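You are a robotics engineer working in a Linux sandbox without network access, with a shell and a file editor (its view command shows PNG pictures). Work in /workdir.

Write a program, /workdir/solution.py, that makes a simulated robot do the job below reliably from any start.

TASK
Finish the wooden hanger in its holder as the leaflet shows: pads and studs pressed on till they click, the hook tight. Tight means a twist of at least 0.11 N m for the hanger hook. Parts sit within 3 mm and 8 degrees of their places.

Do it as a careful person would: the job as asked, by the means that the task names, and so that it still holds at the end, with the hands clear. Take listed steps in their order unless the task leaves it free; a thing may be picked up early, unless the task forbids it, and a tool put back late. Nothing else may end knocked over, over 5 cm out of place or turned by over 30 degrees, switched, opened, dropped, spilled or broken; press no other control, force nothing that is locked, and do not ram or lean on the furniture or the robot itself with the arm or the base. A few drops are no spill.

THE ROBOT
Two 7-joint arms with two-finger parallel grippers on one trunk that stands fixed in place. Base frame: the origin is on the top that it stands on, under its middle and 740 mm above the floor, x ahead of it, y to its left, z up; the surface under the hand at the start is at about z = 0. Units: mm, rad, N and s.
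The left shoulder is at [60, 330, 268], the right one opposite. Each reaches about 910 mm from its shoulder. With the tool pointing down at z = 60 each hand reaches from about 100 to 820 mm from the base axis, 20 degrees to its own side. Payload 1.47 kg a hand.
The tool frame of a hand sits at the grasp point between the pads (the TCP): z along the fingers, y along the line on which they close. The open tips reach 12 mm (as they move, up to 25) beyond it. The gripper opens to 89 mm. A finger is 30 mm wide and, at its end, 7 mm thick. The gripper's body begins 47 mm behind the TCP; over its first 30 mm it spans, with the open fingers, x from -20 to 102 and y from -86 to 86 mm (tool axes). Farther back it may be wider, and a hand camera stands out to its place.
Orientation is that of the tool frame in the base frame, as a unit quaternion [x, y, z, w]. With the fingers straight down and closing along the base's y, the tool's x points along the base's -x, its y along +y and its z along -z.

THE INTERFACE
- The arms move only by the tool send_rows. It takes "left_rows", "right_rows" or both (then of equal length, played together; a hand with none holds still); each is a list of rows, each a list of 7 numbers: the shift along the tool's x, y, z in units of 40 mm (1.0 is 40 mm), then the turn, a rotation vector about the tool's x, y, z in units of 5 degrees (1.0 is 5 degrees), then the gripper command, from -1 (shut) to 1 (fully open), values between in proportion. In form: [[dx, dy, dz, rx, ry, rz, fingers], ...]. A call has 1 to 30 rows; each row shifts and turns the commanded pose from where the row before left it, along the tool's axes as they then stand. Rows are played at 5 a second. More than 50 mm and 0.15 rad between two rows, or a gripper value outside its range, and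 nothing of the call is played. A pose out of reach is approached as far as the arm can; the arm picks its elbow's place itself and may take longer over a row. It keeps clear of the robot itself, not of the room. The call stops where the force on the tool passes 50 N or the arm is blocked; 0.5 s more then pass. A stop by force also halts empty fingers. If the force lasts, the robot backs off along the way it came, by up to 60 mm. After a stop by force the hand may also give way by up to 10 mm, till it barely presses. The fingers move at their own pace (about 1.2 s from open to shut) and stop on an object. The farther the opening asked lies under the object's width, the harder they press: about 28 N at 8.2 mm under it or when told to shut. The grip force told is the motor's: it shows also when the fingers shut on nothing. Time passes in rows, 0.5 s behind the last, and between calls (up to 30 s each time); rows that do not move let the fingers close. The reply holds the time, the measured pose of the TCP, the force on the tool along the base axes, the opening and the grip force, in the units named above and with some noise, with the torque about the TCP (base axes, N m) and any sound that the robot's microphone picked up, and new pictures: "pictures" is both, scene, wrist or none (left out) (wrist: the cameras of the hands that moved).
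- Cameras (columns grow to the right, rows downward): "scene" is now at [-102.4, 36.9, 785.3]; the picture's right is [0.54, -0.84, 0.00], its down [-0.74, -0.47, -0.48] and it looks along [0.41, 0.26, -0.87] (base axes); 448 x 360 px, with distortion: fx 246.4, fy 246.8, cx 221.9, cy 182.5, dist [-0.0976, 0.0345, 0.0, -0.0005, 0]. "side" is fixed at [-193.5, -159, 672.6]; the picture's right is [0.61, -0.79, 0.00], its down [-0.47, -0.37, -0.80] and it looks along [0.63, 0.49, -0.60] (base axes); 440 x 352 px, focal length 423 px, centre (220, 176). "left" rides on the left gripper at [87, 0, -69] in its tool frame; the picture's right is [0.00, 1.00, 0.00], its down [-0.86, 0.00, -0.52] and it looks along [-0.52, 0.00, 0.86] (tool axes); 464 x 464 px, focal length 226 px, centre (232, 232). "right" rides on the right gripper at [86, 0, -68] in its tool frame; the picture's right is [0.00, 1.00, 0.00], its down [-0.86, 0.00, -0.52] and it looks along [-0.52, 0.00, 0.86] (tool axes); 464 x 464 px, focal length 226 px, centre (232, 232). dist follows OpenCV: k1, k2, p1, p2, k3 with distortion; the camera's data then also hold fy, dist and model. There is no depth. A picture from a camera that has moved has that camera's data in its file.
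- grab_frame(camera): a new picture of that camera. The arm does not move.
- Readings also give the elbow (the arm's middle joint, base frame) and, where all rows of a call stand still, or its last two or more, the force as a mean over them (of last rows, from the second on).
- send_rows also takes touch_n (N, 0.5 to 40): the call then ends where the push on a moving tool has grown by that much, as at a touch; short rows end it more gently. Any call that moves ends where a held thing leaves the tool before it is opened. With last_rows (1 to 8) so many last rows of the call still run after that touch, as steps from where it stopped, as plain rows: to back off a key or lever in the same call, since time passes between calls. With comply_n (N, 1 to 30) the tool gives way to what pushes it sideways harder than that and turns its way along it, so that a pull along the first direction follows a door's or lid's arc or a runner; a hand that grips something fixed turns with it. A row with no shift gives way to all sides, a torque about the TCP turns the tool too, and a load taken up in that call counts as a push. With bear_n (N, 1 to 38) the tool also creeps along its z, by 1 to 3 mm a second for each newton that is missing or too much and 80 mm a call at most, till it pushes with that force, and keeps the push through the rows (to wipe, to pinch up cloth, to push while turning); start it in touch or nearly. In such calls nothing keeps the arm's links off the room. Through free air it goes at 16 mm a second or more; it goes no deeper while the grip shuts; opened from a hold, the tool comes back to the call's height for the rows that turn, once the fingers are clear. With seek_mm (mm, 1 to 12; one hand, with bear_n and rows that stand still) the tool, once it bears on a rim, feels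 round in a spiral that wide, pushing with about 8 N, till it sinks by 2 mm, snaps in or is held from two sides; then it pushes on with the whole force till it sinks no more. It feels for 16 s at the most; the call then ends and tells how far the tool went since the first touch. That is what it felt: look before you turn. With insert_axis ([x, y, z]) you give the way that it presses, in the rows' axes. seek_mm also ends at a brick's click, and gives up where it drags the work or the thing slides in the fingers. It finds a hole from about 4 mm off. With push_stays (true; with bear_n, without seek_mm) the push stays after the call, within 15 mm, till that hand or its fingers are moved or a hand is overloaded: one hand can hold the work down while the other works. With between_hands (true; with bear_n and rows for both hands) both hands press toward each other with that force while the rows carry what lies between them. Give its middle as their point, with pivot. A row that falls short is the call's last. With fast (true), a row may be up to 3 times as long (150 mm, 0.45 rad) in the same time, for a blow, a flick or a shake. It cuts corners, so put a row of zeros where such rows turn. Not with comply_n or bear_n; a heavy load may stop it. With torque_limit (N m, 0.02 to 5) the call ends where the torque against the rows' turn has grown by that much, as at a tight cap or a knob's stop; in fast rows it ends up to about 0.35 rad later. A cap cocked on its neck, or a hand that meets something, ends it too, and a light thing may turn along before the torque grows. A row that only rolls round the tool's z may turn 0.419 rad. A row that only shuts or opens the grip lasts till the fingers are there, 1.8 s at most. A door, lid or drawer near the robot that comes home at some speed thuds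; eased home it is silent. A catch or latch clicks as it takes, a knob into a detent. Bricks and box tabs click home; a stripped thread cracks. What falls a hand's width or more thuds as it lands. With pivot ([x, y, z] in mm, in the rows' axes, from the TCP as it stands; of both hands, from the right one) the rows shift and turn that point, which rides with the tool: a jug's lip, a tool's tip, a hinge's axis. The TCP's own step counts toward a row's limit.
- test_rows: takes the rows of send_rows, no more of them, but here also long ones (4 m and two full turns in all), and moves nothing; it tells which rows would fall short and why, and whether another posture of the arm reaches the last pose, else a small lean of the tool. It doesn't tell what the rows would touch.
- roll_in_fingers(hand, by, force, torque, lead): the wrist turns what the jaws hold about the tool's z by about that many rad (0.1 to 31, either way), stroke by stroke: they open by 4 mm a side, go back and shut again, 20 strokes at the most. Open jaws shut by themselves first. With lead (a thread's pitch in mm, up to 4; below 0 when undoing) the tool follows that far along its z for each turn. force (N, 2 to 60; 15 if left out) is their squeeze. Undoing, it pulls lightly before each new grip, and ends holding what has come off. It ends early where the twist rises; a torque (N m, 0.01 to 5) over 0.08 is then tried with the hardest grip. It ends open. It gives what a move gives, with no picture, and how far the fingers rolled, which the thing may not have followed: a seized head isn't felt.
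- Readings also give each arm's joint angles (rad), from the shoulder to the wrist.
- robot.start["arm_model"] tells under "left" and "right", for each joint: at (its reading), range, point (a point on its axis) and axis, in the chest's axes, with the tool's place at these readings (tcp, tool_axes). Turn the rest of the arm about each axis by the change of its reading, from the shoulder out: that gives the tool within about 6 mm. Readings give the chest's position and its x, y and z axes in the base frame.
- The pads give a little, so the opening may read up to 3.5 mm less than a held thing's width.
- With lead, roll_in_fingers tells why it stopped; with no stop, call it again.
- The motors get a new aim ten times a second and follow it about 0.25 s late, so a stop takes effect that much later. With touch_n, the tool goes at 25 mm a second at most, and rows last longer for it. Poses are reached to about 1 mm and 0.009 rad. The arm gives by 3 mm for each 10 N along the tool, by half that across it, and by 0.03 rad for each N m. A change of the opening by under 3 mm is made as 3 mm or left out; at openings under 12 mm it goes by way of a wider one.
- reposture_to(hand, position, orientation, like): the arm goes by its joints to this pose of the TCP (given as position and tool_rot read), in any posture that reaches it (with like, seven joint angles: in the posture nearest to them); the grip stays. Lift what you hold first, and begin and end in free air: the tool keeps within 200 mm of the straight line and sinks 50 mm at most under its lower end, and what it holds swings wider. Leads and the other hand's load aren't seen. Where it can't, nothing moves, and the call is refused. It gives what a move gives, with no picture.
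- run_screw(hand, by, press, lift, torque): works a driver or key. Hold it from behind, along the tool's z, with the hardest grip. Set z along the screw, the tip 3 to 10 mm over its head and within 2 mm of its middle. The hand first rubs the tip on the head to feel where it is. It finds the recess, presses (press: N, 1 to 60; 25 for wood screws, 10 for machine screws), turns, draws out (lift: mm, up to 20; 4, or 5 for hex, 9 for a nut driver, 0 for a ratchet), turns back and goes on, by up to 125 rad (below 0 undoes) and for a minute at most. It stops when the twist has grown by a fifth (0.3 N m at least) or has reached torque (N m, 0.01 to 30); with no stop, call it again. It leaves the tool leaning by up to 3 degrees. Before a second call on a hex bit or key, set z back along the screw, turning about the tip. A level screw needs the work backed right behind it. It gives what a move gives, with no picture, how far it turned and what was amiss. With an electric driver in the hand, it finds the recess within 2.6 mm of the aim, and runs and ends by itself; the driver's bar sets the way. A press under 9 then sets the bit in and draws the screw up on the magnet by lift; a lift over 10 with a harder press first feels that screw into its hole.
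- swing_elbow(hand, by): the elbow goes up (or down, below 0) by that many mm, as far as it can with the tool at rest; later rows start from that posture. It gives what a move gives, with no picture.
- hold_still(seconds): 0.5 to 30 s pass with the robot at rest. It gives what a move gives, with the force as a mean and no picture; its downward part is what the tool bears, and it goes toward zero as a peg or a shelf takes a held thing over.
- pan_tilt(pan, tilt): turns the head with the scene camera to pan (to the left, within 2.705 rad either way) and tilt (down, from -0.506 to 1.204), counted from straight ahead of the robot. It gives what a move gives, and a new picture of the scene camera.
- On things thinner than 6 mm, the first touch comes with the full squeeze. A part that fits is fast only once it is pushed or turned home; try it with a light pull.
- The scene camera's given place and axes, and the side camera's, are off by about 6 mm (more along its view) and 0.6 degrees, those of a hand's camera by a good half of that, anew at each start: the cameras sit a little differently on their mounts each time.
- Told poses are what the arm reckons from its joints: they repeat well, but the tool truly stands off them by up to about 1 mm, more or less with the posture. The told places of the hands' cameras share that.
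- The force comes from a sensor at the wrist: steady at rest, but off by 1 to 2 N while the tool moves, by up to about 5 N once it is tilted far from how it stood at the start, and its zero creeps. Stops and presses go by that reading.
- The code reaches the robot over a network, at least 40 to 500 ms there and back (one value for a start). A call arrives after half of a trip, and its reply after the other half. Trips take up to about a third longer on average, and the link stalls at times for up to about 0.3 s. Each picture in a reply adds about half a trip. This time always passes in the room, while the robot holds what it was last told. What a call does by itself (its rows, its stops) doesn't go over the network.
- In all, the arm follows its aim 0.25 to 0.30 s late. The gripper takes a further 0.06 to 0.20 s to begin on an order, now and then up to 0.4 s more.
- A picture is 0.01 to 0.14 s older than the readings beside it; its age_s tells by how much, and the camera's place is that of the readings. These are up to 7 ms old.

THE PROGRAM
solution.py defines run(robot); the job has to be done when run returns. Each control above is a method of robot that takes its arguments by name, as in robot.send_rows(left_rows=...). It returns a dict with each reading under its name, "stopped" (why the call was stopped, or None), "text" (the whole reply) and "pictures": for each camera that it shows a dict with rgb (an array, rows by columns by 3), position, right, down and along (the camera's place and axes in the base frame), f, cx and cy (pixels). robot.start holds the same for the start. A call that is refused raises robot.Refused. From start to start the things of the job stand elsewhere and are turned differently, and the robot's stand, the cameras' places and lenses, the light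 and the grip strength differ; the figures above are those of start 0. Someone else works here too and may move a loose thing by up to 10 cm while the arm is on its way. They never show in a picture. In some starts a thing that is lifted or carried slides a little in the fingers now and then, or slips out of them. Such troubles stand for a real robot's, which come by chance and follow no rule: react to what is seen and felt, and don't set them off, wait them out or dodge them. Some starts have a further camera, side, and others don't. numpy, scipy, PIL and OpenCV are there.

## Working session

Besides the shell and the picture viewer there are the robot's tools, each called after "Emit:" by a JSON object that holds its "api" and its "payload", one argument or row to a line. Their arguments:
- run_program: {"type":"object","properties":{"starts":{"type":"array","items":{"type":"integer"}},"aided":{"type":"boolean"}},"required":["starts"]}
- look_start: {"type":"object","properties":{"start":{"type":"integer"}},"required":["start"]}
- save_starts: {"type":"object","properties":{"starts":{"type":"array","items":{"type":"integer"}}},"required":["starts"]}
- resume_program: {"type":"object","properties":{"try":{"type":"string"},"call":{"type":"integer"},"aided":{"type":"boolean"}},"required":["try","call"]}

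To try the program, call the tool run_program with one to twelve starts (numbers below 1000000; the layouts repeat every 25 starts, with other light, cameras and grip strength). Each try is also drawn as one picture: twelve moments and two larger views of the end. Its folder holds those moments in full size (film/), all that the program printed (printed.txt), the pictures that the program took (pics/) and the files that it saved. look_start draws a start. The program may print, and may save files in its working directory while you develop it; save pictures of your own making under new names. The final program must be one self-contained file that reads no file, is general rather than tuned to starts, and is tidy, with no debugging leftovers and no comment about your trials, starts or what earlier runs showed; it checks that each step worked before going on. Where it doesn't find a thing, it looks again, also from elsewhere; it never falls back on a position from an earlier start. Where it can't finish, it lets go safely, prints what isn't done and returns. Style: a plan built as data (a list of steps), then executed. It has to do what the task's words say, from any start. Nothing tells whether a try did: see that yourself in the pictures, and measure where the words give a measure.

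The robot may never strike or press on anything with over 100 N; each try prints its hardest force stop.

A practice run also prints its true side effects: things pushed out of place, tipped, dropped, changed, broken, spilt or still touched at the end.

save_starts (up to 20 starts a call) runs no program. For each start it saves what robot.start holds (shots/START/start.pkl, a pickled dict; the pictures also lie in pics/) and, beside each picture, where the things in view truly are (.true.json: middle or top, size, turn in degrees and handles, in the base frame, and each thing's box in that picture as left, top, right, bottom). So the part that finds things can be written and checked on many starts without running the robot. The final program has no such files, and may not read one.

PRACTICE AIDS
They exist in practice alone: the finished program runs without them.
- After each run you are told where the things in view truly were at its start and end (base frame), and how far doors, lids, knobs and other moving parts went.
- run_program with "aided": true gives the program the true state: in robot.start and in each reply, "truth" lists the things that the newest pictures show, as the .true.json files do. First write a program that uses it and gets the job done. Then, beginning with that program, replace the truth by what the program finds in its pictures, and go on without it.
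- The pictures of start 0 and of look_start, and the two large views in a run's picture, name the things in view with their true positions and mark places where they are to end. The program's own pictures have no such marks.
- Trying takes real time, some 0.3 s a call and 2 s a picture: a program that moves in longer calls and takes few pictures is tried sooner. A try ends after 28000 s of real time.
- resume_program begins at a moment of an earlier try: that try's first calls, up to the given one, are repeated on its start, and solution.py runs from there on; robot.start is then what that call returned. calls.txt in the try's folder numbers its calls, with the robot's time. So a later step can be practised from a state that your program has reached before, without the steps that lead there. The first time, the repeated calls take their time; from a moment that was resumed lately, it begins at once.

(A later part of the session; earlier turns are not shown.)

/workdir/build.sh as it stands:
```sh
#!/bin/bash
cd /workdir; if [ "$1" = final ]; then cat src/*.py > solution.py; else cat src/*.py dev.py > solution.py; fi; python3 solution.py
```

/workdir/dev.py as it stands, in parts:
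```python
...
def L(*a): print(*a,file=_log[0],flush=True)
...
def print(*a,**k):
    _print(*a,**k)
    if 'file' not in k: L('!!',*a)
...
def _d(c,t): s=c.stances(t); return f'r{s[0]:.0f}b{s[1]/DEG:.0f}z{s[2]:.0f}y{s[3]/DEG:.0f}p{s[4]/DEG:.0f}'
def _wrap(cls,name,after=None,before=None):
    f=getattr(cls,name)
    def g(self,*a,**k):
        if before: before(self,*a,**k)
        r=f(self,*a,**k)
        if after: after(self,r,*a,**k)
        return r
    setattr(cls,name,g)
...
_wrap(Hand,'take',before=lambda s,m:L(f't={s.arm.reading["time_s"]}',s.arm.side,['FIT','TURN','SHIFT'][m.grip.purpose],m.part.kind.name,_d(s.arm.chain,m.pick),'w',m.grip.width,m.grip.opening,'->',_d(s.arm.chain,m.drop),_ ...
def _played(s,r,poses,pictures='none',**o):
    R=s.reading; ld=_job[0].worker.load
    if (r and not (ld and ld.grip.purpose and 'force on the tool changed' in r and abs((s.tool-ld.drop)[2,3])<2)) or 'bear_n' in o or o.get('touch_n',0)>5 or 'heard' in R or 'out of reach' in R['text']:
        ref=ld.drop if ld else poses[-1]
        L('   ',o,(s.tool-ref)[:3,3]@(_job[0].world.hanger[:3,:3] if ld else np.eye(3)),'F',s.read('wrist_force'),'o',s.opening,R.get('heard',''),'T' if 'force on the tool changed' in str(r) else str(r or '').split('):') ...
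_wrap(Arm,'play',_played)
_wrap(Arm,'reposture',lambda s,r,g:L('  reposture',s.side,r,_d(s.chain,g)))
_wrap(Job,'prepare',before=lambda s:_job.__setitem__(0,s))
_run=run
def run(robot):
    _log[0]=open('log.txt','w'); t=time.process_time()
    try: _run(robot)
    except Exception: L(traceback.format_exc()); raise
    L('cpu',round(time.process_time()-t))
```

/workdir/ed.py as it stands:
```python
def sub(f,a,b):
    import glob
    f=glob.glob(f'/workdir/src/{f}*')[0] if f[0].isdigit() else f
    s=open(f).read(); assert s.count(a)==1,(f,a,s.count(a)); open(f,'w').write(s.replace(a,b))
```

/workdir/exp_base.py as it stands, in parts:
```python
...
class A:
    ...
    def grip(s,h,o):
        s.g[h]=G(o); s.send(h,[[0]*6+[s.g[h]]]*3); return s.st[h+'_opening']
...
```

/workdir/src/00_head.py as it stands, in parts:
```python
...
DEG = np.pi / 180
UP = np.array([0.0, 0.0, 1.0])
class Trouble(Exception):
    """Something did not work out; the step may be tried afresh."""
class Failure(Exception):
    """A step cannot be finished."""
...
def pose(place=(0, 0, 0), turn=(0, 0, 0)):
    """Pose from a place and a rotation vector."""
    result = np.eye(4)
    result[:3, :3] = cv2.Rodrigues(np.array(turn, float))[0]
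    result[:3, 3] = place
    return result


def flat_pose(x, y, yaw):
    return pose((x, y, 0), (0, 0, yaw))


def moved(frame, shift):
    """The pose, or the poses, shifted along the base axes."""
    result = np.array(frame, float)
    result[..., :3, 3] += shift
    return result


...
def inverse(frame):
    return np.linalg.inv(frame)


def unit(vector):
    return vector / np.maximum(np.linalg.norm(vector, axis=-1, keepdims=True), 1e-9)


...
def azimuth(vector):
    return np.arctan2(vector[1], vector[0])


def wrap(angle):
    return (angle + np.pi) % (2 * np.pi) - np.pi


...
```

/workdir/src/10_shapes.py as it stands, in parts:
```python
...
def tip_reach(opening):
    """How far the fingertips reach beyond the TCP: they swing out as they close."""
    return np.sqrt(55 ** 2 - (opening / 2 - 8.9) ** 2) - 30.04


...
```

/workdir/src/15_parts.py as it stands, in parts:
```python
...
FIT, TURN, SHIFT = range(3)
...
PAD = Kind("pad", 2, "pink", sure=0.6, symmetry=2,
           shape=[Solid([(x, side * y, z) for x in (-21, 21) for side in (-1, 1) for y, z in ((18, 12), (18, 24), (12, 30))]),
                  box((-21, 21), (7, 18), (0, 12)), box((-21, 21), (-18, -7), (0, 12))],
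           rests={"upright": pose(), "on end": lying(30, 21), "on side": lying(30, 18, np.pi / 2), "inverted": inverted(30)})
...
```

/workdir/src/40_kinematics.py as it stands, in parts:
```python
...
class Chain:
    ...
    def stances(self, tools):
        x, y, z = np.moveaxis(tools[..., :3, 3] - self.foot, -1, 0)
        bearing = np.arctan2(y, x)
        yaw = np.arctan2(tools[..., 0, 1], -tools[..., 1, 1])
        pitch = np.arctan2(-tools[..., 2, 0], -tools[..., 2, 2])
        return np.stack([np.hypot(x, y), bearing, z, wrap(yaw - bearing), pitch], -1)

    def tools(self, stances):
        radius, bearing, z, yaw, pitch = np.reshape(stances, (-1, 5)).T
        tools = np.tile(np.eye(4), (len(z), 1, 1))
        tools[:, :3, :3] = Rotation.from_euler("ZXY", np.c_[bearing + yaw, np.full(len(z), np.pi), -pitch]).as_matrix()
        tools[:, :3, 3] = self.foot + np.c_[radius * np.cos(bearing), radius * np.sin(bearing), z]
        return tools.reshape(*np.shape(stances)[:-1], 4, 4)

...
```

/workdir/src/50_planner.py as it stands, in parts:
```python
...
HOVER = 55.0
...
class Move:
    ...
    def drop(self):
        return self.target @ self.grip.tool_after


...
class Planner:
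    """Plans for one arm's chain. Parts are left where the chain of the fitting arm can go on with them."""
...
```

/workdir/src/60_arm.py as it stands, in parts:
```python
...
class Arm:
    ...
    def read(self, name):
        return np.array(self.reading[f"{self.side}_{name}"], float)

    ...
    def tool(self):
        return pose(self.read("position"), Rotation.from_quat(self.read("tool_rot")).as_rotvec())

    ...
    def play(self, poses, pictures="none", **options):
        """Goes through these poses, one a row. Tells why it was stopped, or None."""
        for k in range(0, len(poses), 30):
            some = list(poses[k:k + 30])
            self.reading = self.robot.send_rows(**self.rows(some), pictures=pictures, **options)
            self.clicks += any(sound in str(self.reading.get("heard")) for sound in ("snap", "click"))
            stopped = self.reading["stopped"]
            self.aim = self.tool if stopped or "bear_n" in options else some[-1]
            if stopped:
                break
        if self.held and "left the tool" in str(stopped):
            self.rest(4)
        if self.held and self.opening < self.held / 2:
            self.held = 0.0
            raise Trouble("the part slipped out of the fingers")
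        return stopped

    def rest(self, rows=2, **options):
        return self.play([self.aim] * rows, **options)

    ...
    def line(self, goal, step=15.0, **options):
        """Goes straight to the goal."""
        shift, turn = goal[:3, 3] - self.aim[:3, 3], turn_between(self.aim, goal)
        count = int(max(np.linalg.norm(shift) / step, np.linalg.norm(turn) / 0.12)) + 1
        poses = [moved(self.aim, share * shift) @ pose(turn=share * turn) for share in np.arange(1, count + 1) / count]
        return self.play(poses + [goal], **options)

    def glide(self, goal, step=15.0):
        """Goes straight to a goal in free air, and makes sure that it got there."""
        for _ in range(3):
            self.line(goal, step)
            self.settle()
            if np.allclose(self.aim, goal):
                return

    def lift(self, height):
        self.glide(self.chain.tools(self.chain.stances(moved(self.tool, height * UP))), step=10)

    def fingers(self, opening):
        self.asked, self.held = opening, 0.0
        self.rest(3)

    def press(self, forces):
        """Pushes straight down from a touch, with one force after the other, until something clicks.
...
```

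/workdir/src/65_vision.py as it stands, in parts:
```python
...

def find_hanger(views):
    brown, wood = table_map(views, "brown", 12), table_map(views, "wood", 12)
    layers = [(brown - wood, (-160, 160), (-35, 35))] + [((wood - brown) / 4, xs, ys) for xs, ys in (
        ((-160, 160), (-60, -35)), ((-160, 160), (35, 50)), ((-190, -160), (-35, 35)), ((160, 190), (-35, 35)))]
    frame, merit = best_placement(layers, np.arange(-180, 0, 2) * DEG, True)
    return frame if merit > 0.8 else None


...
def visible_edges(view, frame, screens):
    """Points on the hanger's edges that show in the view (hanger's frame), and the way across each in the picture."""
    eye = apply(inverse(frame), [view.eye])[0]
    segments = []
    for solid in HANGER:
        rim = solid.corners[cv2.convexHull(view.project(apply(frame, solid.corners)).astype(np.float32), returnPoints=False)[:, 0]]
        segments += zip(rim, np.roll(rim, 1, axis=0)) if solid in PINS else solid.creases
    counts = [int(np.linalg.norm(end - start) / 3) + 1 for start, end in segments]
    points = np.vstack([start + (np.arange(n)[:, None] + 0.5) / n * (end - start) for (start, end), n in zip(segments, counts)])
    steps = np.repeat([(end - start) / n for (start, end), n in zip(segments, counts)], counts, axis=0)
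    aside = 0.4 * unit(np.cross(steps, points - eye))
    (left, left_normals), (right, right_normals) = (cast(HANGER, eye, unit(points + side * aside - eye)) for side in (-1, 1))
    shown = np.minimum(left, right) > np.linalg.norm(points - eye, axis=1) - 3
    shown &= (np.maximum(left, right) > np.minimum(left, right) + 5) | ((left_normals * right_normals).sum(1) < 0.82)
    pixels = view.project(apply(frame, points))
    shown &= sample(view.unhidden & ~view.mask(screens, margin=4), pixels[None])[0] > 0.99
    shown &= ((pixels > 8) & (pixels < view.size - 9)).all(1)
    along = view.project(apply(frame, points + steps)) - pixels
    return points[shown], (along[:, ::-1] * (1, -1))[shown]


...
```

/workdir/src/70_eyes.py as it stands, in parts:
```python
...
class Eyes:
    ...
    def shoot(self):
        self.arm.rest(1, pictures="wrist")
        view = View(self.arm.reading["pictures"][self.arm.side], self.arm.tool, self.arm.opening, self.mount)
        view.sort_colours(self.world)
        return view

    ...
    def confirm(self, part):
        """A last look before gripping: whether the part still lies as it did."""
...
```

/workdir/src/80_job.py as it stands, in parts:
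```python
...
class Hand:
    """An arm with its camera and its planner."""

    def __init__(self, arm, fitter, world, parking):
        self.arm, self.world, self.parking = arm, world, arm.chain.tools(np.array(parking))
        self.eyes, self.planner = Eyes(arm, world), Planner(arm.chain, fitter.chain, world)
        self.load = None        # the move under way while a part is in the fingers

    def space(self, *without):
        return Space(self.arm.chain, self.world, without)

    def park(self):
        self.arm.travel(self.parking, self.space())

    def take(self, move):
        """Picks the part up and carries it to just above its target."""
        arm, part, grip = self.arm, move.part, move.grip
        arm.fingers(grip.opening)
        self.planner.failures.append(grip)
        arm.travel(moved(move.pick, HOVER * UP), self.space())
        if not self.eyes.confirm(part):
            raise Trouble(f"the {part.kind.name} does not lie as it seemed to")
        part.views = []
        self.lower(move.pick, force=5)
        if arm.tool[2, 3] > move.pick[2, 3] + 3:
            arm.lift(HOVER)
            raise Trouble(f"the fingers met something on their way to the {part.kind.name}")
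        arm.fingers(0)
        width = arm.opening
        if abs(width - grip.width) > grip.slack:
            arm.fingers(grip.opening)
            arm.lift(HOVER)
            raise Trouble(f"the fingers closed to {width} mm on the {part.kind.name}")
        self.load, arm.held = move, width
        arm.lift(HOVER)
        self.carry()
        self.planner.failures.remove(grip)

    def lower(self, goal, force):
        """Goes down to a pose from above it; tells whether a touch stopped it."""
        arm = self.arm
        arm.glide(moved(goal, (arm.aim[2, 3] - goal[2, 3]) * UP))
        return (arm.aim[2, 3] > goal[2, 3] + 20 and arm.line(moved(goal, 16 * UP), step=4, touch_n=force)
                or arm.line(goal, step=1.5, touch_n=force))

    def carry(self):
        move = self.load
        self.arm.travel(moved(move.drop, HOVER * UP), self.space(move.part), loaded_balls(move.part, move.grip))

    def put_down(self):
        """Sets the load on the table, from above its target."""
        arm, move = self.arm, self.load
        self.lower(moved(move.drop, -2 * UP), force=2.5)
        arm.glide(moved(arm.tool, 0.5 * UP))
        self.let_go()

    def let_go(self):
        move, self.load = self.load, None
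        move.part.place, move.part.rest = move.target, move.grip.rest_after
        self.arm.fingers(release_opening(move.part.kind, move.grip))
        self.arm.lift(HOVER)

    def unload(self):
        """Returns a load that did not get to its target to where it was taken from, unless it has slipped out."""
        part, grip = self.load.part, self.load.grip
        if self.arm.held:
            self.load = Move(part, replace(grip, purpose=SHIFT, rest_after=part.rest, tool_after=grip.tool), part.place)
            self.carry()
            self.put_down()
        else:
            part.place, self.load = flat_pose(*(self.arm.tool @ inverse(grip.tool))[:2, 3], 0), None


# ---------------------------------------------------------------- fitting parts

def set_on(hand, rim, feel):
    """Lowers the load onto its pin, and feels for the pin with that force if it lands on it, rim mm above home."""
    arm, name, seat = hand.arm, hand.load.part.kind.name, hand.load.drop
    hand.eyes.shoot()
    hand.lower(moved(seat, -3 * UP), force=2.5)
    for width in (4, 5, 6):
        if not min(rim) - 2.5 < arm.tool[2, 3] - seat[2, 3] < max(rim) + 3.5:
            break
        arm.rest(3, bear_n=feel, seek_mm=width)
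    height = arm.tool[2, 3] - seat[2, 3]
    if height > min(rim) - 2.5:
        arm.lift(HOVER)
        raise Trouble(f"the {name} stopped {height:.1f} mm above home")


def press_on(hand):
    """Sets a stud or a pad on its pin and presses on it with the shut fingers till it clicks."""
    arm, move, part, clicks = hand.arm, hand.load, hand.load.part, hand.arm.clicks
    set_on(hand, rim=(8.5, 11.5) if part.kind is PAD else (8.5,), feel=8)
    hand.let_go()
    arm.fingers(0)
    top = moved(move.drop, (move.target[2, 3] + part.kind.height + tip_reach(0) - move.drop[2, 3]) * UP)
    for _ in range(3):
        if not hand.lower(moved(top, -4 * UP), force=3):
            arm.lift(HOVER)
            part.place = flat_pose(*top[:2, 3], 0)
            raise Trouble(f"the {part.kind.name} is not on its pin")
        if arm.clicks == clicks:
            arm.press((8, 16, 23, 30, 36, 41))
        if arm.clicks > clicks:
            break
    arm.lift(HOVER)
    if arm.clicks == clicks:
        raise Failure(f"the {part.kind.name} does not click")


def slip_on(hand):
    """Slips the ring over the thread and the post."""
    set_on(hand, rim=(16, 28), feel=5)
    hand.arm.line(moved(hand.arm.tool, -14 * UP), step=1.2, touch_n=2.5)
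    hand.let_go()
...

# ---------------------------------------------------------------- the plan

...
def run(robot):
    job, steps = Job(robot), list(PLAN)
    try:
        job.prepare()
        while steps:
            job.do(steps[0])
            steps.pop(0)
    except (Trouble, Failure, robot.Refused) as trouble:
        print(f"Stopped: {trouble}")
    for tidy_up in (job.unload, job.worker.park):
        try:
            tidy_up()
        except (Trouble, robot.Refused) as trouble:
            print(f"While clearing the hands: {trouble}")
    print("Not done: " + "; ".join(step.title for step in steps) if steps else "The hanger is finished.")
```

```bash
cd /workdir && cat > e.py <<'EOF'
from ed import sub
sub('65','''    return points[shown], (along''','''    points[:, 2] -= EDGE_ROUNDING * (points[:, 2] > 1)
    return points[shown], (along''')
sub('65','''def find_hanger(views):''','''EDGE_ROUNDING = 1.0         # the rounded edges of the wood look this much lower than sharp ones


def find_hanger(views):''')
s=open('src/80_job.py').read()
a=s.index('def set_on'); b=s.index('# ---------------------------------------------------------------- the plan')
s=s[:a]+'''def set_on(hand, rim, feel):
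    """Lowers the load onto its pin. If it lands on the pin's rim, that high above home, feels for the hole with that force."""
    arm, name, seat = hand.arm, hand.load.part.kind.name, hand.load.drop
    hand.lower(moved(seat, -3 * UP), force=2.5)
    for width in (4, 5, 6):
        if not min(rim) - 2.5 < arm.tool[2, 3] - seat[2, 3] < max(rim) + 3.5:
            break
        arm.rest(3, bear_n=feel, seek_mm=width)
    height = arm.tool[2, 3] - seat[2, 3]
    if height > min(rim) - 2.5:
        arm.lift(HOVER)
        raise Trouble(f"the {name} stopped {height:.1f} mm above home")


def feel_top(hand, move):
    """Lowers the fingertips onto a part that was let go on the hanger; tells how far above home it sits."""
    arm, part = hand.arm, move.part
    top = moved(move.drop, (move.target[2, 3] + part.kind.height + tip_reach(arm.asked) - move.drop[2, 3]) * UP)
    if not hand.lower(moved(top, -4 * UP), force=3):
        arm.lift(HOVER)
        part.place = flat_pose(*top[:2, 3], 0)
        raise Trouble(f"the {part.kind.name} is not on its pin")
    return arm.tool[2, 3] - top[2, 3]


def press_on(hand):
    """Sets a stud or a pad on its pin and presses on it with the shut fingers till it clicks."""
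    arm, move, kind, clicks = hand.arm, hand.load, hand.load.part.kind, hand.arm.clicks
    set_on(hand, rim=(8.5, 11.5) if kind is PAD else (8.5,), feel=8)
    hand.let_go()
    arm.fingers(0)
    for _ in range(3):
        if arm.clicks == clicks:
            feel_top(hand, move)
            arm.press((10, 18, 25, 31, 37, 42, 43))
    arm.lift(HOVER)
    if arm.clicks == clicks:
        raise Failure(f"the {kind.name} does not click")


def slip_on(hand):
    """Slips the ring over the thread and the post, and makes sure with a finger on either side that it is down."""
    arm, move = hand.arm, hand.load
    set_on(hand, rim=(16, 28), feel=5)
    arm.line(moved(arm.tool, -14 * UP), step=1.2, touch_n=2.5)
    hand.let_go()
    arm.fingers(14)
    if feel_top(hand, move) > 2:
        arm.press((6, 10))
    height = feel_top(hand, move)
    arm.lift(HOVER)
    if height > 2.5:
        raise Failure(f"the size ring sticks {height:.1f} mm above home")


TIGHT = 0.2                 # N m: safely over the 0.11 asked
THREAD_TURNS = 4            # it is 1 mm a turn; the hook seats after whole turns from where it was set on
TIGHTENING_ANGLE = 6 * DEG  # from seated to tight
STROKE_END = -130 * DEG     # the wrist's yaw, counted as in a stance


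def regrip_hook(arm, hold):
    """Lets go of the hook's loop and takes it in this pose or half a turn from it, whichever leaves room for a stroke."""
    arm.fingers(64)
    start, end = arm.chain.stances(arm.aim), arm.chain.stances(hold)
    end[3] = STROKE_END + 100 * DEG + (end[3] - STROKE_END - 100 * DEG) % np.pi
    arm.play(arm.chain.tools(np.linspace(start, end, 16)[1:]))
    arm.glide(arm.chain.tools(end))
    arm.fingers(0)
    arm.held = 2.0


def is_on_thread(arm):
    """Whether the load is held from both sides."""
    middle, stops = arm.aim, []
    for side in (-1, 1):
        stops.append(arm.line(middle @ pose((0, 7 * side, 0)), step=1.2, touch_n=2.5))
        arm.line(middle)
    return all(stops)


def tighten(arm, unloaded, plane):
    """Turns the hook on in small steps until it is tight and in the hanger's plane; tells whether it came tight."""
    for _ in range(14):
        arm.play([arm.aim @ pose(turn=(0, 0, 1.5 * DEG))] * 5)
        twist = arm.read("ft_torque")[2] - unloaded
        if twist >= (TIGHT if turn_to_plane(arm.tool, plane) < 0.5 * DEG else 2 * TIGHT):
            return True
    return twist >= TIGHT


def turn_to_plane(tool, plane):
    """How much further the loop in the fingers has to be turned to lie in the plane."""
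    return wrap(2 * (azimuth(tool[:, 0]) - azimuth(plane[:, 0]))) / 2


def screw_on(hand):
    """Sets the hook on the thread and turns it by its loop, half a turn at a time, until it is tight."""
    arm, hanger = hand.arm, hand.world.hanger
    set_on(hand, rim=(10.5, 12), feel=5)
    if not is_on_thread(arm):
        arm.lift(HOVER)
        raise Trouble("the hook went down beside the thread")
    hold, to_go = moved(hand.load.drop, THREAD_TURNS * UP), 2 * np.pi * THREAD_TURNS
    while to_go > -3 * np.pi:
        regrip_hook(arm, hold)
        arm.rest(3)
        start, unloaded, yaw = arm.aim, arm.read("ft_torque")[2], arm.chain.stances(arm.aim)[3]
        angles = [0.0]
        while angles[-1] < yaw - STROKE_END - 5 * DEG:
            angles.append(angles[-1] + (2 if abs(to_go - angles[-1]) < 25 * DEG else 10) * DEG)
        stopped = arm.play([start @ pose((0, 0, angle / (2 * np.pi)), (0, 0, angle)) for angle in angles], torque_limit=0.1)
        if stopped and tighten(arm, unloaded, hanger):
            break
        to_go -= yaw - arm.chain.stances(arm.aim)[3]
        # A hand that turns beside the thread's axis is pulled toward it.
        pull = arm.read("wrist_force") * (1, 1, 0)
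        hold = moved(arm.aim, unit(pull) * np.clip(0.2 * (np.linalg.norm(pull) - 1), 0, 1))
    else:
        hand.let_go()
        raise Failure("the hook does not come tight")
    askew = abs(turn_to_plane(arm.tool, hanger)) / DEG
    hand.let_go()
    if to_go > 3 * np.pi or askew > 8:
        raise Failure(f"the hook came tight {askew:.0f} degrees off its place, with up to {to_go / (2 * np.pi):.1f} turns to go")


'''+s[b:]
open('src/80_job.py','w').write(s)
sub('80','''    """An arm with its camera and its planner."""
''','''    """An arm with its planner; the fitting arm also uses its camera."""
''')
sub('80','''        self.eyes, self.planner = Eyes(arm, world), Planner(arm.chain, fitter.chain, world)
''','''        self.eyes = Eyes(arm, world) if arm is fitter else None
        self.planner = Planner(arm.chain, fitter.chain, world)
''')
sub('80','if not self.eyes.confirm(part):','if self.eyes and not self.eyes.confirm(part):')
sub('80','''        if self.arm.held:
            self.load = Move(part, replace(grip, purpose=SHIFT, rest_after=part.rest, tool_after=grip.tool), part.place)
            self.carry()
            self.put_down()
        else:
            part.place, self.load = flat_pose(*(self.arm.tool @ inverse(grip.tool))[:2, 3], 0), None
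''','''        if self.arm.held:
            self.load = Move(part, replace(grip, purpose=SHIFT, rest_after=part.rest, tool_after=grip.tool), part.place)
            self.carry()
            self.put_down()
        else:
            part.place, self.load = flat_pose(*(self.arm.tool + part.place)[:2, 3] / 2, 0), None

    def retire(self):
        """Sets down what is still in the fingers right where it is, and moves away."""
        if self.arm.held:
            self.lower(moved(self.arm.aim, (20 - self.arm.aim[2, 3]) * UP), force=2.5)
            self.let_go()
        self.park()
''')
sub('80','(job.unload, job.worker.park)','(job.unload, job.helper.retire, job.worker.retire)')
sub('60','''        self.reading = self.robot.send_rows''' if False else '''    def lift(self, height):
''','''    def lift(self, height):
''')
s=open('dev.py').read()
a=s.index('def _played'); b=s.index("_wrap(Arm,'play'")
s=s[:a]+'''def _played(s,r,poses,pictures='none',**o):
    R=s.reading; ld=_job[0].worker.load; fit=ld and ld.grip.purpose==FIT; touch='force on the tool changed' in str(r)
    if 'out of reach' in R['text']: L('   REACH',_d(s.chain,poses[-1]),s.read('joint angles'))
    if touch and (ld and not fit and abs((s.tool-ld.drop)[2,3])<2.5 or o.get('touch_n')==3): return
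    if r or 'bear_n' in o or 'heard' in R or ('torque_limit' in o and np.linalg.norm(s.read('wrist_force'))>2):
        L('   ',*[k[:4]+str(round(v,1)) for k,v in o.items()],(s.tool-ld.drop)[:3,3]@_job[0].world.hanger[:3,:3] if ld else s.tool[:3,3],'F',s.read('wrist_force'),'o',s.opening,R.get('heard',''),'' if touch else str(r or '').split('):')[-1][:16])
def _wrapf(name,after):
    f=globals()[name]
    def g(*a,**k):
        r=f(*a,**k); after(r,*a,**k); return r
    globals()[name]=g
_wrapf('feel_top',lambda r,*a:L('    top',round(r,1)))
_wrapf('tighten',lambda r,arm,u,pl:L('    TIGHT',r,round(arm.read('ft_torque')[2]-u,3),round(turn_to_plane(arm.tool,pl)/DEG,1)))
'''+s[b:]
s=s.replace("_wrap(Job,'prepare'","_wrap(Hand,'carry',lambda s,r:s.eyes.shoot() if s.load.grip.purpose==FIT else None)\n_wrap(Job,'prepare'")
open('dev.py','w').write(s)
EOF
python3 e.py; ./build.sh
```

```text
(no output)
```

Emit:
{"api": "run_program", "payload": {
  "starts": [0,1,2,4,5,10],
  "aided": true
}}

```text
start 0: the program ran to its end; ended at 955 s after 495 calls; force stops 0; side effects: none; picture: runs/017_start0/film.png
truly, at the start (base frame, mm): size ring middle [333.0, 132.0, 8.0], turned -180.0 degrees; shoulder pad middle [246.0, 373.0, 15.0], turned -76.0 degrees; strap stud middle [205.0, 100.0, 8.0], turned 107.0 degrees; shoulder pad middle [333.0, 385.0, 15.0], turned -147.0 degrees; strap stud middle [294.0, 221.0, 8.0], turned -5.0 degrees; hanger hook middle [382.0, 224.0, 7.0], turned 137.0 degrees; small wooden hanger middle [448.0, 189.0, 75.0], turned -104.0 degrees; hanger leaflet middle [611.0, 125.0, 133.0], turned -111.0 degrees
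truly, at the end (base frame, mm): size ring middle [448.0, 190.0, 118.0], turned 111.0 degrees; shoulder pad middle [417.0, 70.0, 53.0], turned 76.0 degrees; strap stud middle [432.0, 125.0, 91.0], turned -66.0 degrees; shoulder pad middle [479.0, 310.0, 53.0], turned -104.0 degrees; strap stud middle [465.0, 255.0, 91.0], turned 162.0 degrees; hanger hook middle [448.0, 190.0, 167.0], turned -109.0 degrees; small blue t-shirt middle [330.0, -326.0, 24.0], its own corners (two of the hem, then the upper outer ends) [[319.0, -301.0, 2.0], [289.0, -247.0, 3.0], [311.0, -244.0, 4.0], [374.0, -383.0, 1.0]], the middle of its top edge [366.0, -212.0, 2.0], 26% lying open; folded orange t-shirt middle [221.0, -651.0, 30.0], turned -103.0 degrees; folded white t-shirt middle [226.0, -659.0, 10.0], turned -105.0 degrees
The hanger is finished.

start 1: the program ran to its end; ended at 911 s after 477 calls; force stops 0; side effects: none; picture: runs/017_start1/film.png
truly, at the start (base frame, mm): size ring middle [311.0, 345.0, 8.0], turned 152.0 degrees; shoulder pad middle [193.0, 342.0, 15.0], turned -162.0 degrees; strap stud middle [269.0, 209.0, 8.0], turned -39.0 degrees; shoulder pad middle [208.0, 153.0, 15.0], turned 105.0 degrees; strap stud middle [317.0, 131.0, 8.0], turned 123.0 degrees; hanger hook middle [363.0, 299.0, 7.0], turned 167.0 degrees; hanger leaflet middle [603.0, 223.0, 133.0], turned -96.0 degrees; small wooden hanger middle [418.0, 242.0, 75.0], turned -99.0 degrees; small blue t-shirt middle [350.0, -283.0, 24.0], its own corners (two of the hem, then the upper outer ends) [[336.0, -258.0, 2.0], [301.0, -208.0, 3.0], [323.0, -202.0, 4.0], [399.0, -335.0, 1.0]], the middle of its top edge [375.0, -165.0, 2.0], 26% lying open
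truly, at the end (base frame, mm): size ring middle [417.0, 242.0, 118.0], turned 55.0 degrees; shoulder pad middle [437.0, 365.0, 53.0], turned -99.0 degrees; strap stud middle [428.0, 308.0, 91.0], turned 166.0 degrees; shoulder pad middle [399.0, 120.0, 53.0], turned 81.0 degrees; strap stud middle [407.0, 176.0, 91.0], turned -59.0 degrees; hanger hook middle [418.0, 242.0, 167.0], turned -104.0 degrees; small blue t-shirt middle [350.0, -283.0, 24.0], its own corners (two of the hem, then the upper outer ends) [[336.0, -258.0, 2.0], [301.0, -208.0, 3.0], [323.0, -202.0, 4.0], [399.0, -335.0, 1.0]], the middle of its top edge [375.0, -165.0, 2.0], 26% lying open; folded orange t-shirt middle [272.0, -617.0, 30.0], turned -97.0 degrees; folded white t-shirt middle [278.0, -624.0, 10.0], turned -100.0 degrees
The hanger is finished.

start 2: the program ran to its end; ended at 1320 s after 647 calls; force stops 0; side effects: none; picture: runs/017_start2/film.png
truly, at the start (base frame, mm): size ring middle [248.0, 516.0, 8.0], turned 63.0 degrees; shoulder pad middle [329.0, 240.0, 15.0], turned -118.0 degrees; strap stud middle [318.0, 51.0, 8.0], turned 163.0 degrees; shoulder pad middle [274.0, 334.0, 15.0], turned -175.0 degrees; strap stud middle [381.0, 356.0, 8.0], turned -8.0 degrees; hanger hook middle [238.0, 245.0, 7.0], turned -122.0 degrees; small wooden hanger middle [438.0, 290.0, 75.0], turned -104.0 degrees; hanger leaflet middle [599.0, 153.0, 133.0], turned -106.0 degrees; small blue t-shirt middle [322.0, -226.0, 24.0], its own corners (two of the hem, then the upper outer ends) [[311.0, -200.0, 2.0], [281.0, -147.0, 3.0], [303.0, -143.0, 4.0], [366.0, -282.0, 1.0]], the middle of its top edge [358.0, -111.0, 2.0], 26% lying open
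truly, at the end (base frame, mm): size ring middle [437.0, 290.0, 118.0], turned -37.0 degrees; shoulder pad middle [407.0, 170.0, 53.0], turned -104.0 degrees; strap stud middle [454.0, 355.0, 91.0], turned 68.0 degrees; shoulder pad middle [468.0, 411.0, 53.0], turned -105.0 degrees; strap stud middle [421.0, 225.0, 91.0], turned 93.0 degrees; hanger hook middle [438.0, 290.0, 167.0], turned -107.0 degrees; folded orange t-shirt middle [214.0, -552.0, 30.0], turned -103.0 degrees; folded white t-shirt middle [220.0, -559.0, 10.0], turned -105.0 degrees; small blue t-shirt middle [322.0, -226.0, 24.0], its own corners (two of the hem, then the upper outer ends) [[311.0, -200.0, 2.0], [281.0, -147.0, 3.0], [303.0, -143.0, 4.0], [366.0, -282.0, 1.0]], the middle of its top edge [358.0, -111.0, 2.0], 26% lying open
press on the left stud: the part slipped out of the fingers
press on the left stud: the stud is not where it was
press on the right pad: the pad does not lie as it seemed to
press on the right pad: the part slipped out of the fingers
press on the right pad: the part slipped out of the fingers
screw the hook tight: the part slipped out of the fingers
The hanger is finished.

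start 4: the program ran to its end; ended at 979 s after 465 calls; force stops 0; side effects: none; picture: runs/017_start4/film.png
truly, at the start (base frame, mm): size ring middle [228.0, 480.0, 8.0], turned -55.0 degrees; shoulder pad middle [298.0, 326.0, 15.0], turned -144.0 degrees; strap stud middle [298.0, 433.0, 8.0], turned 20.0 degrees; shoulder pad middle [391.0, 144.0, 15.0], turned 45.0 degrees; strap stud middle [288.0, 152.0, 8.0], turned -31.0 degrees; hanger hook middle [269.0, 588.0, 7.0], turned 95.0 degrees; small blue t-shirt middle [404.0, -133.0, 24.0], its own corners (two of the hem, then the upper outer ends) [[388.0, -110.0, 2.0], [349.0, -63.0, 3.0], [371.0, -56.0, 4.0], [457.0, -182.0, 1.0]], the middle of its top edge [419.0, -15.0, 2.0], 26% lying open
truly, at the end (base frame, mm): size ring middle [429.0, 395.0, 118.0], turned -161.0 degrees; shoulder pad middle [438.0, 518.0, 53.0], turned -95.0 degrees; strap stud middle [434.0, 461.0, 91.0], turned 163.0 degrees; shoulder pad middle [420.0, 271.0, 53.0], turned -95.0 degrees; strap stud middle [424.0, 328.0, 91.0], turned -7.0 degrees; hanger hook middle [429.0, 394.0, 167.0], turned -95.0 degrees; folded orange t-shirt middle [354.0, -473.0, 30.0], turned -93.0 degrees; folded white t-shirt middle [360.0, -480.0, 10.0], turned -95.0 degrees; small blue t-shirt middle [404.0, -133.0, 24.0], its own corners (two of the hem, then the upper outer ends) [[388.0, -110.0, 2.0], [349.0, -63.0, 3.0], [371.0, -56.0, 4.0], [457.0, -182.0, 1.0]], the middle of its top edge [419.0, -15.0, 2.0], 26% lying open
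The hanger is finished.

start 5: the program ran to its end; ended at 965 s after 510 calls; force stops 0; side effects: none; picture: runs/017_start5/film.png
truly, at the start (base frame, mm): size ring middle [309.0, 401.0, 8.0], turned 20.0 degrees; shoulder pad middle [292.0, 155.0, 15.0], turned -75.0 degrees; strap stud middle [237.0, 80.0, 8.0], turned -147.0 degrees; shoulder pad middle [255.0, 279.0, 15.0], turned -141.0 degrees; strap stud middle [207.0, 527.0, 8.0], turned 169.0 degrees; hanger hook middle [381.0, 362.0, 7.0], turned -27.0 degrees; hanger leaflet middle [586.0, 217.0, 133.0], turned -100.0 degrees; small wooden hanger middle [417.0, 271.0, 75.0], turned -104.0 degrees; small blue t-shirt middle [296.0, -244.0, 24.0], its own corners (two of the hem, then the upper outer ends) [[284.0, -218.0, 2.0], [255.0, -165.0, 3.0], [277.0, -161.0, 4.0], [339.0, -301.0, 1.0]], the middle of its top edge [332.0, -130.0, 2.0], 26% lying open
truly, at the end (base frame, mm): size ring middle [417.0, 271.0, 118.0], turned -82.0 degrees; shoulder pad middle [385.0, 151.0, 53.0], turned -103.0 degrees; strap stud middle [400.0, 206.0, 91.0], turned -22.0 degrees; shoulder pad middle [448.0, 391.0, 53.0], turned -104.0 degrees; strap stud middle [434.0, 336.0, 91.0], turned 67.0 degrees; hanger hook middle [417.0, 271.0, 167.0], turned -108.0 degrees; small blue t-shirt middle [296.0, -244.0, 24.0], its own corners (two of the hem, then the upper outer ends) [[284.0, -218.0, 2.0], [255.0, -165.0, 3.0], [277.0, -161.0, 4.0], [339.0, -301.0, 1.0]], the middle of its top edge [332.0, -130.0, 2.0], 26% lying open; folded orange t-shirt middle [184.0, -568.0, 30.0], turned -103.0 degrees; folded white t-shirt middle [189.0, -576.0, 10.0], turned -106.0 degrees
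press on the left pad: the fingers closed to 0.0 mm on the pad
The hanger is finished.

start 10: the program ran to its end; ended at 716 s after 374 calls; force stops 0; side effects: none; picture: runs/017_start10/film.png
truly, at the start (base frame, mm): size ring middle [35.0, 553.0, 8.0], turned -137.0 degrees; shoulder pad middle [5.0, 470.0, 15.0], turned -92.0 degrees; strap stud middle [219.0, 350.0, 8.0], turned 42.0 degrees; shoulder pad middle [150.0, 399.0, 15.0], turned -57.0 degrees; strap stud middle [219.0, 202.0, 8.0], turned -154.0 degrees; hanger hook middle [100.0, 625.0, 2.0], turned 1.0 degrees; small blue t-shirt middle [388.0, -74.0, 24.0], its own corners (two of the hem, then the upper outer ends) [[365.0, -57.0, 2.0], [314.0, -25.0, 3.0], [331.0, -11.0, 4.0], [453.0, -103.0, 1.0]], the middle of its top edge [364.0, 43.0, 2.0], 26% lying open; small wooden hanger middle [245.0, 435.0, 75.0], turned -76.0 degrees
truly, at the end (base frame, mm): size ring middle [35.0, 553.0, 8.0], turned -137.0 degrees; shoulder pad middle [214.0, 555.0, 53.0], turned -76.0 degrees; strap stud middle [228.0, 500.0, 91.0], turned -12.0 degrees; shoulder pad middle [150.0, 399.0, 15.0], turned -57.0 degrees; strap stud middle [262.0, 370.0, 91.0], turned 54.0 degrees; hanger hook middle [100.0, 625.0, 2.0], turned 1.0 degrees; folded orange t-shirt middle [447.0, -412.0, 30.0], turned -74.0 degrees; folded white t-shirt middle [455.0, -417.0, 10.0], turned -77.0 degrees; cedar block middle [303.0, -670.0, 9.0], turned -84.0 degrees; small wooden hanger middle [245.0, 435.0, 75.0], turned -76.0 degrees; wool soap middle [197.0, -698.0, 10.0], turned -70.0 degrees
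press on the right pad: found no pad that the fingers can get at
press on the right pad: found no pad that the fingers can get at
press on the right pad: found no pad that the fingers can get at
press on the right pad: found no pad that the fingers can get at
press on the right pad: found no pad that the fingers can get at
press on the right pad: found no pad that the fingers can get at
press on the right pad: found no pad that the fingers can get at
press on the right pad: found no pad that the fingers can get at
press on the right pad: found no pad that the fingers can get at
Stopped: could not press on the right pad
Not done: press on the right pad; slip the size ring over the post; screw the hook tight
```

```bash
cd /workdir; cat > sm.py <<'EOF'
import sys,glob,re
for d in sorted(glob.glob(f'/workdir/runs/{sys.argv[1]}*'),key=lambda d:int(d.split('start')[1])):
    o=[]
    for l in open(d+'/log.txt'):
        w=l.split(); v=re.findall(r'\[([^\]]*)\]',l)
        if l.startswith('parts'): o.append('<'+' '.join(x.strip(';')[2:] for x in re.findall(r'0\.\d\d;',l))+'>')
        elif l.startswith('t='): o.append('|'+('R' if w[1]=='right' else '')+w[2][0]+w[3][:2])
        elif l.startswith(' see'):
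            if 'False' in l: o.append('x')
            elif '?' in l: o.append('?')
        elif l.startswith('!!'): o.append('!'+l.split(':')[-1].strip()[4:32].replace(' ','_'))
        elif w[0].startswith('bear'): o.append('s('+','.join(v[0].split())+')')
        elif 'snap' in w: o.append('c'+v[1].split()[2].split('.')[0])
        elif w[0]=='TIGHT': o.append(' '.join(w))
        elif w[0] in('REACH','reposture','cpu','Traceback'): o.append(' '.join(w[:2]))
        elif w[0].startswith('torq') and 'torque' not in l: o.append('F('+','.join(v[1].split())+')')
    print(d.split('start')[1]+':',' '.join(o).replace(' |','|'))
EOF
python3 sm.py 017; grep -A22 'FIT hook' runs/017_start0/log.txt | cut -c1-150; grep -B3 -A7 'slipped' runs/017_start2/log.txt | cut -c1-150; grep '^t=\|^parts' runs/017_start10/log.txt
```

```text
0: <94 94 86 92 90 77>|Sst|Tst|Fst s(0.9,-0.1,0.1) c21|Sst|Tst|Fst s(-2.6,1.5,1.1) c16|Fpa s(2.6,-0.9,1.7) c22|Spa|Fpa c28|Fsi s(-0.3,2.7,-0.6)|Sho|Tho|Fho TIGHT True 0.3 -5.9 !he_hanger_is_finished. cpu 63
1: <95 94 85 92 90 81>|Sst|Tst|Fst c16|Sst|Tst|Fst s(0.4,-0.9,1.3) c16|Spa|Fpa s(1.8,-0.1,1.1) c25|Fpa s(-2.7,-0.4,0.5) c24|Fsi s(-1.8,-0.8,-1.1)|Sho|Tho|Fho TIGHT True 0.25 -6.7 !he_hanger_is_finished. cpu 67
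2: <94 94 83 91 90 78>|Sst !part_slipped_out_of_the_fing x x x !stud_is_not_where_it_was|Sst|Tst|Fst c16 <94 94 82 90 82>|Tst|Fst s(-1.5,-2.6,1.1) c21|Spa|Fpa s(2.2,0.7,0.3) c15|Fpa !pad_does_not_lie_as_it_seeme x x|Fpa !part_slipped_out_of_the_fing x x|Spa !part_slipped_out_of_the_fing|Spa|Tpa|Fpa c29|Fsi s(-0.2,3.9,-0.7)|Sho !part_slipped_out_of_the_fing|Sho|Tho reposture left|Fho s(1.7,4.6,3.1) F(1.7,1.6,0.1) TIGHT True 0.24 -4.4 !he_hanger_is_finished. cpu 135
4: <94 94 87 91 90 77>|Sst|Tst|Fst s(2.6,-2.6,1.1) c17|Sst|Tst|Fst s(-2.,-0.3,0.8) c21|Fpa s(2.8,0.2,0.7) c23|Fpa s(-1.,0.2,0.9) c23|Fsi|Sho|Tho|Fho s(0.,-1.,3.) TIGHT True 0.21 -1.7 !he_hanger_is_finished. cpu 70
5: <94 94 86 92 90 75>|Sst|Tst|Fst c22|Sst|Tst|Fst s(-0.1,-0.2,1.) c29|Spa !fingers_closed_to_0.0_mm_on_ x|Spa|Fpa s(1.6,0.6,0.8) c28|Fpa s(-0.5,-0.1,0.5) c29|Fsi|Sho|Tho|Fho F(-2.,-1.2,0.8) TIGHT True 0.23 -4.7 !he_hanger_is_finished. cpu 77
10: <94 94 83 91 90 74>|RSst reposture right reposture right reposture left reposture left|Tst reposture left|Sst|Fst ? reposture left c24|Sst|Tst reposture left|Fst s(-0.8,0.5,0.7) c17|Spa|Fpa s(2.2,0.5,1.2) c29 !d_no_pad_that_the_fingers_ca !d_no_pad_that_the_fingers_ca !d_no_pad_that_the_fingers_ca !d_no_pad_that_the_fingers_ca !d_no_pad_that_the_fingers_ca !d_no_pad_that_the_fingers_ca !d_no_pad_that_the_fingers_ca !d_no_pad_that_the_fingers_ca !d_no_pad_that_the_fingers_ca !d_not_press_on_the_right_pad !s_on_the_right_pad;_slip_the cpu 94
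t=760.3 left FIT hook r453b-57z65y35p-0 w 4 40 -> r412b-20z191y-78p-0 [447.8 190.6 -98. ]
 see [52, 53, 54] True hook upright [309.6 -48.7 -22. ] 0.82  ([310.0, -49.0, 41.0], -22.0, 0)
  held 55 [447.5 191.  245.6] 4.0 ([448.0, 191.0, 222.0], -98.0, 0)
    touc2.5 [ 0.4 -0.2  3.4] F [-0.2 -0.4  0.1] o 4.0  
    touc2.5 [-0.2  0.7  3.7] F [-1.  -1.2  0.7] o 4.0  
    touc2.5 [ 0.7 -2.4  3.5] F [ 0.5 -0.1 -0.2] o 4.0  
    torq0.1 [0.2 0.1 1. ] F [-0.4 -0.4  0. ] o 4.0   the torque grew
    TIGHT True 0.3 -5.9
!! The hanger is finished.
cpu 63
 see [11, 12] True stud lying [381.  355.5  -8.9] 0.91  ([381.0, 356.0, 8.0], -8.0, 89)
t=127.1 left SHIFT stud r322b5z26y-13p-0 w 16 34 -> r471b-47z26y62p-0 [380. -15.  15.]
 see [11, 12, 13] True stud lying [380.7 355.7  -8.8] 0.9  ([381.0, 356.0, 8.0], -8.0, 89)
!! press on the left stud: the part slipped out of the fingers
 see [14, 15] False stud lying [380.8 170.2   0. ] 0.9  ([318.0, 51.0, 8.0], 163.0, 89)
 see [15] False stud lying [380.8 170.2   0. ] 0.9  ([318.0, 51.0, 8.0], 163.0, 89)
 see [16] False stud lying [380.8 170.2   0. ] 0.9  ([318.0, 51.0, 8.0], 163.0, 89)
!! press on the left stud: the stud is not where it was
 see [17, 18] True stud lying [317.7  51.1 163.8] 0.8  ([318.0, 51.0, 8.0], 163.0, 89)
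t=188.0 left SHIFT stud r380b-47z26y31p-0 w 16 34 -> r448b-50z26y-85p0 [345. -15.  45.]
 see [17, 18, 19] True stud lying [317.4  51.  164.1] 0.85  ([318.0, 51.0, 8.0], 163.0, 89)
--
 see [53, 54] True pad upright [325.2 302.4  61.4] 0.91  ([326.0, 301.0, 15.0], -118.0, 0)
t=671.3 left FIT pad r267b-6z32y-113p-0 w 36 56 -> r383b-25z70y-79p-0 [407.8 168.9  76.2]
 see [53, 54, 55] True pad upright [325.6 302.3  61.7] 0.93  ([326.0, 301.0, 15.0], -118.0, 0)
!! press on the right pad: the part slipped out of the fingers
 see [56, 57] False pad upright [359.3 254.7   0. ] 0.93  ([467.0, 410.0, 53.0], -104.0, 0)
 see [57] False pad upright [359.3 254.7   0. ] 0.93  ([467.0, 410.0, 53.0], -104.0, 0)
 see [58] True pad inverted [201.  125.3  46.9] 0.66  ([200.0, 130.0, 21.0], -90.0, 90)
 see [59, 60] True pad on end [196.8 131.4 -80.6] 0.89  ([200.0, 130.0, 21.0], -90.0, 90)
t=724.6 left SHIFT pad r241b-55z32y-25p15 w 36 54 -> r448b-51z32y96p15 [345. -15.  45.]
 see [59, 60, 61] True pad on end [197.6 132.4 -80.7] 0.9  ([200.0, 130.0, 21.0], -90.0, 90)
!! press on the right pad: the part slipped out of the fingers
 see [62, 63] True pad on side [264.7  13.8 104.3] 0.9  ([268.0, 13.0, 18.0], 15.0, 90)
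t=761.5 left SHIFT pad r377b-57z29y-19p-0 w 42 60 -> r448b-50z29y-85p0 [345. -15.  45.]
 see [62, 63, 64] True pad on side [265.9  14.1 104.6] 0.91  ([268.0, 13.0, 18.0], 15.0, 90)
 see [65, 66] True pad on side [344.2 -14.4  44.7] 0.91  ([345.0, -16.0, 18.0], -45.0, 90)
t=806.7 left TURN pad r448b-52z26y97p-60 w 42 64 -> r447b-49z30y94p30 [345. -15. 135.]
 see [65, 66, 67] True pad on side [344.8 -14.7  44.9] 0.93  ([345.0, -16.0, 18.0], -45.0, 90)
 see [68, 69] True pad upright [344.  -17.4 135. ] 0.9  ([346.0, -16.0, 15.0], -45.0, 0)
--
 see [76, 77] True hook lying right [239.5 247.1 -30.7] 0.72  ([239.0, 245.0, 7.0], -122.0, 97)
t=982.0 left SHIFT hook r231b-26z29y-5p15 w 22 40 -> r454b-76z29y91p15 [ 135. -120.   15.]
 see [76, 77, 78] True hook lying right [238.3 247.  -31.4] 0.65  ([239.0, 245.0, 7.0], -122.0, 97)
!! screw the hook tight: the part slipped out of the fingers
 see [79, 80] True hook lying right [238.7 244.3 -30. ] 0.67  ([240.0, 244.0, 7.0], -120.0, 97)
t=1016.0 left SHIFT hook r234b-26z26y-4p-0 w 22 40 -> r454b-76z26y91p-0 [ 135. -120.   15.]
 see [79, 80, 81] True hook lying right [238.5 245.  -30. ] 0.65  ([240.0, 244.0, 7.0], -120.0, 97)
 see [82, 83] True hook lying right [ 136.1 -118.9   14.9] 0.73  ([138.0, -120.0, 7.0], -75.0, 97)
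t=1066.6 left TURN hook r455b-79z26y94p-63 w 16 38 -> r455b-78z28y93p34 [ 135. -120.  -75.]
 see [82, 83, 84] True hook lying right [ 137.6 -118.5   15.1] 0.7  ([138.0, -120.0, 7.0], -75.0, 97)
  reposture left True r300b-78z400y93p-0
parts [0, 1, 2, 3, 4, 5, 6, 7, 8, 9, 10] pad upright [  5. 470.  88.] 0.94; pad upright [150. 399. 123.] 0.94; size ring lying [ 36. 552.  35.] 0.83; stud lying [218. 350. 124.] 0.91; stud lying [ 219.  201. -153.] 0.90; hook lying right [ 99. 625.  92.] 0.74;
t=7.9 right SHIFT stud r694b78z26y-63p-0 w 28 46 -> r626b48z26y-113p0 [485. 125.  45.]
t=220.0 left TURN stud r466b-28z27y75p-60 w 16 38 -> r496b-31z32y121p29 [485.  55.  90.]
t=275.2 left SHIFT stud r506b-33z26y-30p-0 w 16 34 -> r506b-33z26y-27p-0 [485.  55.   0.]
t=312.7 left FIT stud r506b-33z30y-140p-0 w 16 36 -> r239b45z108y59p-0 [227.8 499.9 -75.5]
t=381.5 left SHIFT stud r204b-39z31y63p30 w 16 34 -> r472b-26z31y-79p30 [485. 125.  75.]
t=425.4 left TURN stud r479b-28z27y104p-60 w 16 38 -> r496b-31z32y121p29 [485.  55.  90.]
t=485.0 left FIT stud r506b-33z30y-30p-0 w 16 36 -> r205b11z108y-87p-0 [261.4 370.2 -15.5]
t=559.8 left SHIFT pad r151b112z33y-24p30 w 36 54 -> r275b139z33y-19p30 [-145.  510.  120.]
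t=601.2 left FIT pad r275b139z32y-19p-0 w 36 56 -> r273b56z70y49p-0 [213.3 556.  104.5]
```

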